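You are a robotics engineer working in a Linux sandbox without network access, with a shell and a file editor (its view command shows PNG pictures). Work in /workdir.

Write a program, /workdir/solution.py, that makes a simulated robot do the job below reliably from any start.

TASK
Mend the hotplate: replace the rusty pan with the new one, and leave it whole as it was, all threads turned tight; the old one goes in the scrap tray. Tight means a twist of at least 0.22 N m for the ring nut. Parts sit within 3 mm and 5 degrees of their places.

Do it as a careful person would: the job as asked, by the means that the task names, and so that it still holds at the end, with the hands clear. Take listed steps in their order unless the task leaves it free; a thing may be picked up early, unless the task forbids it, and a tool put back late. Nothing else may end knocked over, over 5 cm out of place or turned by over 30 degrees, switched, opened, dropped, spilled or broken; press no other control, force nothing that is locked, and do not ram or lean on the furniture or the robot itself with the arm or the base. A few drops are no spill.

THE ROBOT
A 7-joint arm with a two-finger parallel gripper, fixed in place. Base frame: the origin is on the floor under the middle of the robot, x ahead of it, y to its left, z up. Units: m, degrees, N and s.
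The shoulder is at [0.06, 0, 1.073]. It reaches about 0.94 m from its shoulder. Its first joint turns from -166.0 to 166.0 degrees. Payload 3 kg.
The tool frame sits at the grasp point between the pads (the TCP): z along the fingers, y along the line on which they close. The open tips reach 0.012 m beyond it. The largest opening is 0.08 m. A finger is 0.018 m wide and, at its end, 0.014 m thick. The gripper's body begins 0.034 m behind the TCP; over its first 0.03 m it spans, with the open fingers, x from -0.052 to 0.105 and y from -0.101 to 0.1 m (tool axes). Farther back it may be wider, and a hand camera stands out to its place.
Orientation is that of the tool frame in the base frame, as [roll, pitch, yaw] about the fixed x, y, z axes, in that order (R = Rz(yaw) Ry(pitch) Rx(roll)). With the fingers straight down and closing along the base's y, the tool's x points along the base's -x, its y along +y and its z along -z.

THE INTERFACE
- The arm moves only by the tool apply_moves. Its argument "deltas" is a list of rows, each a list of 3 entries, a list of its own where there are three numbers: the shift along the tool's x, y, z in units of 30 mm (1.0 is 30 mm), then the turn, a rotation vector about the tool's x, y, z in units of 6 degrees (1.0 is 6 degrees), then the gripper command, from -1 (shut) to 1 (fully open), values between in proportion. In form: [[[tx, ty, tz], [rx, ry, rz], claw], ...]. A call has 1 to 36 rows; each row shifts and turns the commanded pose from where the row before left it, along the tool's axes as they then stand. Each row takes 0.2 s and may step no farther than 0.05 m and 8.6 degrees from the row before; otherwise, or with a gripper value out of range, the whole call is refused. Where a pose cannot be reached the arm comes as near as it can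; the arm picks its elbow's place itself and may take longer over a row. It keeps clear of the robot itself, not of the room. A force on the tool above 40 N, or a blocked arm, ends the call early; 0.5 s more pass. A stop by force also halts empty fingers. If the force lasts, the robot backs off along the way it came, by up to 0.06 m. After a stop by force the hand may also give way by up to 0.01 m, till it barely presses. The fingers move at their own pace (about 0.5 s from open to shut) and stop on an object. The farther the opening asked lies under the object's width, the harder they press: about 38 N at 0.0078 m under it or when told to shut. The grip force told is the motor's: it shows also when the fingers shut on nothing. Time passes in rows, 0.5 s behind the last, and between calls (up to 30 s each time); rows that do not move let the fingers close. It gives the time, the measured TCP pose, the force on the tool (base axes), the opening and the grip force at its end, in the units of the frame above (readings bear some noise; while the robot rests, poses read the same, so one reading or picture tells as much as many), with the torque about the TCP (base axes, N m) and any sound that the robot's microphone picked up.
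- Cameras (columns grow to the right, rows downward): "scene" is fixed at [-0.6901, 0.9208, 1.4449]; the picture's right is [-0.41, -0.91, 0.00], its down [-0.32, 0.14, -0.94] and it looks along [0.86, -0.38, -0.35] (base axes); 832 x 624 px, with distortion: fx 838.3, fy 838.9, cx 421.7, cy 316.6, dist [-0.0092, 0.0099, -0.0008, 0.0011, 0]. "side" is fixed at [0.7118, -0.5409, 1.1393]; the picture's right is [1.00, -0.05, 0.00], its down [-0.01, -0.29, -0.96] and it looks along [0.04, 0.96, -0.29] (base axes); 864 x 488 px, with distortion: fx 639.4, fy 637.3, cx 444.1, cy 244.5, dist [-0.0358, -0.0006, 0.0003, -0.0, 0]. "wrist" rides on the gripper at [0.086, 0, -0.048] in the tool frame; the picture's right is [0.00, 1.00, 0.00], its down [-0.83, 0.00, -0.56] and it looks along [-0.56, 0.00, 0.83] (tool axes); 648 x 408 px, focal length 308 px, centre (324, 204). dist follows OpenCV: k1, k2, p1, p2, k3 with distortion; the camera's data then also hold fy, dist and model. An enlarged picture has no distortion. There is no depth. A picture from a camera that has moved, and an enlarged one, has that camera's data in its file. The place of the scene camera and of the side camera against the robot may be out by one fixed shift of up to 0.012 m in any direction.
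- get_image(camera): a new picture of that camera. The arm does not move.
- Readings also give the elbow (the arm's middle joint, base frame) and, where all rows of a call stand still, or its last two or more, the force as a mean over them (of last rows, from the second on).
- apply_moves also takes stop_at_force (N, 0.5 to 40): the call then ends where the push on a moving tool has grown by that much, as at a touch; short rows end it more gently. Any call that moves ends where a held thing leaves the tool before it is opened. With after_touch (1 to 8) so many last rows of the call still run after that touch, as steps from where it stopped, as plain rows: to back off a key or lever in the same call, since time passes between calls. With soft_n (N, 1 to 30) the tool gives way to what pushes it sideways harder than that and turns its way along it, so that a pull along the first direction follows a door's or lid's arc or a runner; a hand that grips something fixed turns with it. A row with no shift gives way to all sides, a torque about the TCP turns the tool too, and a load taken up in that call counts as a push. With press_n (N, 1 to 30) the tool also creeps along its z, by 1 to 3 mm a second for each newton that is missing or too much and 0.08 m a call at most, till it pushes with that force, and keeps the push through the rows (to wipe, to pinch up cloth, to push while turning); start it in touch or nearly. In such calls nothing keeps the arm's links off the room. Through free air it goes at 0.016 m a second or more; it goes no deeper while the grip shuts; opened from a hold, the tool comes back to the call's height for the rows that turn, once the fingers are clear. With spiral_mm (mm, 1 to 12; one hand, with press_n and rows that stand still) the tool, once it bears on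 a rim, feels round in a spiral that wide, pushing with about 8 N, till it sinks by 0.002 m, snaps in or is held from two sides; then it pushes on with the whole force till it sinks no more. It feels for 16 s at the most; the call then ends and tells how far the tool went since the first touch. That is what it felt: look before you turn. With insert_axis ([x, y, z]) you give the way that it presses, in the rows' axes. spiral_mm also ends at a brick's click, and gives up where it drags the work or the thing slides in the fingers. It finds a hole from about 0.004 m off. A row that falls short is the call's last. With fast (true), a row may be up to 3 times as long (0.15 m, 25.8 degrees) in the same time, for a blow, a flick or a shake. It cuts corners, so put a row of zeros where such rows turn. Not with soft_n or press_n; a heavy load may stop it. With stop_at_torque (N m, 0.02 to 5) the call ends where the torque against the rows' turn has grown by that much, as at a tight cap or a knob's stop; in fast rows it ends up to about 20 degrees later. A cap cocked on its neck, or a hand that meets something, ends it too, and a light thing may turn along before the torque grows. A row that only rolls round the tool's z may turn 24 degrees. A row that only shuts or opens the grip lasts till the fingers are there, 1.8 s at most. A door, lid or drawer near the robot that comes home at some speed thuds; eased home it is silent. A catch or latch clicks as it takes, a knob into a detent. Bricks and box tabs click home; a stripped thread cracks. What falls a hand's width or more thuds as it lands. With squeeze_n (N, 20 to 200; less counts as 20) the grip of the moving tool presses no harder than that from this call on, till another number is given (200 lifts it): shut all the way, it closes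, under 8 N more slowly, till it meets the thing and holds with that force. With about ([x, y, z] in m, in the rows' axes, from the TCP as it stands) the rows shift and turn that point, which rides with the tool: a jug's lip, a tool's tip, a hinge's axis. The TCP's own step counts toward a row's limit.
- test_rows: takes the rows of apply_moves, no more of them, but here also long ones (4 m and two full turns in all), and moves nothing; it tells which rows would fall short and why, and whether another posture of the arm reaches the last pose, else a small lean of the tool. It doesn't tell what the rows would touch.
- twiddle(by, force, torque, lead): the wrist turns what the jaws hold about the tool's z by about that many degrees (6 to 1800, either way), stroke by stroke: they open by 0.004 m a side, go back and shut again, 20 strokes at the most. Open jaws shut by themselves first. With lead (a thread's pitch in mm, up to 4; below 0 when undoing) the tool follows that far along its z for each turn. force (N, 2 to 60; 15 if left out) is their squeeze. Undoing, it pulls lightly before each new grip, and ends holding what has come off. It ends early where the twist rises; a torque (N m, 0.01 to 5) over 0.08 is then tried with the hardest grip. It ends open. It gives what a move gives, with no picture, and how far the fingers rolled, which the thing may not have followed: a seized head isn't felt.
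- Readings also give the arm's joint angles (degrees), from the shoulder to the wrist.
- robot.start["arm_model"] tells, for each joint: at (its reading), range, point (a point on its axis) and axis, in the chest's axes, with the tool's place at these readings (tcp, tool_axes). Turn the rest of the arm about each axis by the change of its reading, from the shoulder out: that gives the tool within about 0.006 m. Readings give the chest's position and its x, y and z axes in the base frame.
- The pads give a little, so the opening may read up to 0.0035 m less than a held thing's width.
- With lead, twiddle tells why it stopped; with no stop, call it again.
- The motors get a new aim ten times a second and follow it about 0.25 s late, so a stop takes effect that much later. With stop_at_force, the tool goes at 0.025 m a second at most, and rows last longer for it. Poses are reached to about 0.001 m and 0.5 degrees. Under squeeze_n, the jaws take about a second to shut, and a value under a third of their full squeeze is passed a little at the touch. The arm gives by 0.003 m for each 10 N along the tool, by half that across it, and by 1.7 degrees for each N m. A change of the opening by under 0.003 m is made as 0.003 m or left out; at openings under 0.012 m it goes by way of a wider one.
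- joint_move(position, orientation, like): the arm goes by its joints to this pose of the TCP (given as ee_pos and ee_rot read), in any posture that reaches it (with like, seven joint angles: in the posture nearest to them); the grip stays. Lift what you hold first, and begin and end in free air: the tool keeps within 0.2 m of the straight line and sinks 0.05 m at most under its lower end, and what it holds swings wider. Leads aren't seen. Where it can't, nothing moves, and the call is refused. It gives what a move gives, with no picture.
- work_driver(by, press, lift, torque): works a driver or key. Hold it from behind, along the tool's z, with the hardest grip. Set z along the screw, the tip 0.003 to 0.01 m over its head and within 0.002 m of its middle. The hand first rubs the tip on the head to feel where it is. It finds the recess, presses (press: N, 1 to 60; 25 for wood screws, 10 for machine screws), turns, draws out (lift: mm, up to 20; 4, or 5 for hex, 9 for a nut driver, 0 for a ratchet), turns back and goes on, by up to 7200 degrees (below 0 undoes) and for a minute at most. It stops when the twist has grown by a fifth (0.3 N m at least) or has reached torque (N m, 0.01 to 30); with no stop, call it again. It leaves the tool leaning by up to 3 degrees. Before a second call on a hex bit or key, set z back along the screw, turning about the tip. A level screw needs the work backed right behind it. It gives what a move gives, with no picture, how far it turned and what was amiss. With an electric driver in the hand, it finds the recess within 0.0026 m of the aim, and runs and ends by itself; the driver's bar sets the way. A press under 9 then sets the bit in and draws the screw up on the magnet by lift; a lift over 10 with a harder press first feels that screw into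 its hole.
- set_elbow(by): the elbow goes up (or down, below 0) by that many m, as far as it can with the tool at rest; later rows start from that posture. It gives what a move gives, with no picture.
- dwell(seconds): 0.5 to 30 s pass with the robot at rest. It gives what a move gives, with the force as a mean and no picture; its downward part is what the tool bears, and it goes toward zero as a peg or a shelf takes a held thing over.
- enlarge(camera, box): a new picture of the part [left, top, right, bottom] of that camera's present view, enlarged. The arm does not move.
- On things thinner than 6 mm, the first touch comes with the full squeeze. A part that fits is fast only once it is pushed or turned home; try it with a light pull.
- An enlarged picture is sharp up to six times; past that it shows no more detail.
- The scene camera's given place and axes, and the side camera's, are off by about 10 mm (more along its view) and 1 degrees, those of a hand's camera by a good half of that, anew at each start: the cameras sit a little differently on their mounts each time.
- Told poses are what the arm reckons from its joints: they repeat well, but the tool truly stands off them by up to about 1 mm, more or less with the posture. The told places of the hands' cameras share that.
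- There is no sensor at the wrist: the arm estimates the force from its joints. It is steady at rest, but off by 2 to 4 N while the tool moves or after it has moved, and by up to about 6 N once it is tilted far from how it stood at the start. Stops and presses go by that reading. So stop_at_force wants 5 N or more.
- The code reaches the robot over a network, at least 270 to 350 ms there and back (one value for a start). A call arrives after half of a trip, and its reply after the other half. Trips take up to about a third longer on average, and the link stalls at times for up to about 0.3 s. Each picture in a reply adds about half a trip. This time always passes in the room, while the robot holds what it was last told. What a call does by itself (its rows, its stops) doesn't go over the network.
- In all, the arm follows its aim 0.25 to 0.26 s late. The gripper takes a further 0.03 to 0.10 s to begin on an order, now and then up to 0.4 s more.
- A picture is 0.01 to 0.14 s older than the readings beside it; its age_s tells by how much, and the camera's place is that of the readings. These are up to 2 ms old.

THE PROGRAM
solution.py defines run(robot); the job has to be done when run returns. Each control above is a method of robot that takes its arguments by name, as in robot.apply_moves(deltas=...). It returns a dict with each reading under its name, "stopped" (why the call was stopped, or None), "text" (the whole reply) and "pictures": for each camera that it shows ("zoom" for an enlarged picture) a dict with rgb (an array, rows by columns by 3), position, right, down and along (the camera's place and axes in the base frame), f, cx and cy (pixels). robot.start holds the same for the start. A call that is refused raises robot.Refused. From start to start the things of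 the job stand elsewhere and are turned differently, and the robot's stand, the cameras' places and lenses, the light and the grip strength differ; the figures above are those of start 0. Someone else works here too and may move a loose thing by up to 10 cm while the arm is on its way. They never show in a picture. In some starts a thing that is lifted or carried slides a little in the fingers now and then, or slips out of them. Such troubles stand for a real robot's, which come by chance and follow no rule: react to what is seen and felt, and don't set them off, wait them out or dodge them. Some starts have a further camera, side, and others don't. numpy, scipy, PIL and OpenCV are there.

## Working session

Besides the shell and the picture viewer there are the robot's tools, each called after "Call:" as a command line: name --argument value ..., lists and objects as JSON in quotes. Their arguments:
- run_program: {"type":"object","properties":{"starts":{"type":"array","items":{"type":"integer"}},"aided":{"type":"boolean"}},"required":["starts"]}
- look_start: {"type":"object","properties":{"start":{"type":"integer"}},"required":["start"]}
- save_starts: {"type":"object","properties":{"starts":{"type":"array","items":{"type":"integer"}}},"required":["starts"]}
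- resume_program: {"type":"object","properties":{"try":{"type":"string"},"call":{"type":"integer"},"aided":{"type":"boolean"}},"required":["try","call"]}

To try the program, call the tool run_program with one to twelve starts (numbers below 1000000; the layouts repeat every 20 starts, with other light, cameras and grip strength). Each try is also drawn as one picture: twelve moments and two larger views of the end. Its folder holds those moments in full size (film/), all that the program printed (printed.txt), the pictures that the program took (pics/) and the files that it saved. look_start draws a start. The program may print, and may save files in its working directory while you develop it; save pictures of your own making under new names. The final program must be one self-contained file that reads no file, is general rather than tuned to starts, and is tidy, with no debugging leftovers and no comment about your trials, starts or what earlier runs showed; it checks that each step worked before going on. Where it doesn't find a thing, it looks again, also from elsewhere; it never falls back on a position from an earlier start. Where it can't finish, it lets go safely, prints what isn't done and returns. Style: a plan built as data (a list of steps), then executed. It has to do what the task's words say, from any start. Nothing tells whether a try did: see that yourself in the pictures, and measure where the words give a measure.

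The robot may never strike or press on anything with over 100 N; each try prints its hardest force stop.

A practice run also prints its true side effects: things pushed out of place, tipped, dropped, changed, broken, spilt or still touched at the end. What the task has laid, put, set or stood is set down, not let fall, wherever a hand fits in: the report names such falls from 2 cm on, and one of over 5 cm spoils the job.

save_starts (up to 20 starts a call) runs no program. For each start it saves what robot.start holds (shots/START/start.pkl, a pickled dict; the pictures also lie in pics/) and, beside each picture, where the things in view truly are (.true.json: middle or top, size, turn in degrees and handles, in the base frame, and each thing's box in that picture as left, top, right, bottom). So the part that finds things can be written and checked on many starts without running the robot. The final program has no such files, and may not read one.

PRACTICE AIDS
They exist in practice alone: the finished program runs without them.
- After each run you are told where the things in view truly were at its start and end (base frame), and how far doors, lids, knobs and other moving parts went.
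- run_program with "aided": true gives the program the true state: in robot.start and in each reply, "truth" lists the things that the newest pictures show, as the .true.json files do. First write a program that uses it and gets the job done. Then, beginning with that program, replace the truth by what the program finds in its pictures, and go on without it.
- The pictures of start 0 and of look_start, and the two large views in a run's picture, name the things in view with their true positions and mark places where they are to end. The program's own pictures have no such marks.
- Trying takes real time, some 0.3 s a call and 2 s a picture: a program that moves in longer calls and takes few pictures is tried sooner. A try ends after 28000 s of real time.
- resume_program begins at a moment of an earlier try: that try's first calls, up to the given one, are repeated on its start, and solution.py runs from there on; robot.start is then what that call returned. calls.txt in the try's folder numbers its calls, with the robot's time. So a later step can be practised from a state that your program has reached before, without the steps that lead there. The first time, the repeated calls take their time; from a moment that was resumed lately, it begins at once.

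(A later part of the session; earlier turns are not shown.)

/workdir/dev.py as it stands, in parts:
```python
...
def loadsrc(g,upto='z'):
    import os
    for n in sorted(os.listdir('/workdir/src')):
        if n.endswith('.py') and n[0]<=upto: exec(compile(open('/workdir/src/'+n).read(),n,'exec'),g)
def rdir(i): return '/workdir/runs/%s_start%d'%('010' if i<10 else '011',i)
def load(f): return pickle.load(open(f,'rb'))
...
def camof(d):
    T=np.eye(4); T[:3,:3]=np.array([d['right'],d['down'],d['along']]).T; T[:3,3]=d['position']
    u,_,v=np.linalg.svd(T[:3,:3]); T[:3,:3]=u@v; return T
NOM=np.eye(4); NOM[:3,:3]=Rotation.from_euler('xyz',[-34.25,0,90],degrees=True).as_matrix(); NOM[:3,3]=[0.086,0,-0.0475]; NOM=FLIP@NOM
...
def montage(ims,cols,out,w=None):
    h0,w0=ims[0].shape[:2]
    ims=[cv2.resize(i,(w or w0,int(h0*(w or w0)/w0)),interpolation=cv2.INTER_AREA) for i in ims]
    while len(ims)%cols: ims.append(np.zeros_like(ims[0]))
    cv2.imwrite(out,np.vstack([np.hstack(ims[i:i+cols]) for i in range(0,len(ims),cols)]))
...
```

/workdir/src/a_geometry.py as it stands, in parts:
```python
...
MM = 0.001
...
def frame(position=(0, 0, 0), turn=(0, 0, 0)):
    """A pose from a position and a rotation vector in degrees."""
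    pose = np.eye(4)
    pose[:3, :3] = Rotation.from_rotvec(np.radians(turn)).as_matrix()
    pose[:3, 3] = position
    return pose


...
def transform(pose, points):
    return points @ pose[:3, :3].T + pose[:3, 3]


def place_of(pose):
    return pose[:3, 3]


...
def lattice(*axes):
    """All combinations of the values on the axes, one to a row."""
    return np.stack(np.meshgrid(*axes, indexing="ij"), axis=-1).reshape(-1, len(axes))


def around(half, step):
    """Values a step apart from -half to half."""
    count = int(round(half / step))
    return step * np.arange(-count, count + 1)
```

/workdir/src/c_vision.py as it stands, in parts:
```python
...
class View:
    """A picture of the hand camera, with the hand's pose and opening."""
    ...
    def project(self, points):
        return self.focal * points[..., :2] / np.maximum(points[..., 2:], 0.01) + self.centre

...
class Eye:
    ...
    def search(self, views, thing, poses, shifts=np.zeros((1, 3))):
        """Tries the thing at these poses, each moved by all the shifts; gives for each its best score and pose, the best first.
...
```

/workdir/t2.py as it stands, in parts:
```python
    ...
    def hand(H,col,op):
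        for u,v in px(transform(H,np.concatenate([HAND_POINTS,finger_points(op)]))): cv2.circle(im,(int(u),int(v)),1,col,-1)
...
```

```bash
cd /workdir && cat > t4.py <<'E'
from dev import *
loadsrc(globals(),'c')
np.set_printoptions(precision=2,suppress=True,linewidth=200)
M=load('ba.pkl')['M']; ims=[]
for i in (3,17,11,15):
    eye=Eye(NOM.copy(),[])
    d=load(rdir(i)+'/o0.pkl'); v=View(d,camof(d)@inv(NOM),d['gap'])
    r=eye.search([v],v.fingers,[v.hand@frame(s) for s in lattice(*[around(10*MM,5*MM)]*3)],lattice(*[around(2.4*MM,0.6*MM)]*3))
    eye.mount=inv(r[0][1])@v.hand@eye.mount
    print(i,[(round(s,2),place_of(inv(p)@v.hand)/MM) for s,p in r[:3]],(place_of(M[i])-place_of(NOM))/MM)
    im=cv2.resize(d['rgb'][:,:,::-1],None,fx=3,fy=3,interpolation=cv2.INTER_CUBIC)
    for m,col in ((eye.mount,(0,255,0)),(M[i],(0,0,255))):
        for p in v.project(transform(inv(m),v.fingers.shape.points)): cv2.circle(im,tuple(np.int32(p*3+1)),1,col,-1)
    ims.append(im[3*240:])
montage(ims,1,'/tmp/a.png',1500)
E
python t4.py
```

```text
3 [(np.float64(0.85), array([ 11.8 ,  -3.08, -12.13])), (np.float64(0.85), array([ 11.79,  -2.96, -12.12])), (np.float64(0.68), array([-1.39,  7.53, -1.45]))] [ 4.99  1.66 -2.81]
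17 [(np.float64(0.89), array([12.27, -5.53, -8.98])), (np.float64(0.84), array([ 9.09, -3.23, -6.99])), (np.float64(0.81), array([ 8.52, -2.45, -6.5 ]))] [-0.51  3.73 -1.39]
11 [(np.float64(0.94), array([ 0.34, -7.16, -1.16])), (np.float64(0.93), array([ 0.2 , -7.  , -1.19])), (np.float64(0.84), array([ -3.66, -10.23,   2.07]))] [ 6.77 -8.   -3.48]
15 [(np.float64(0.99), array([-1.3 , -1.44, 12.21])), (np.float64(0.85), array([-2.71, -1.19, 12.85])), (np.float64(0.76), array([ 2.27, -3.86,  9.79]))] [ 4.15 -1.35  9.13]
```

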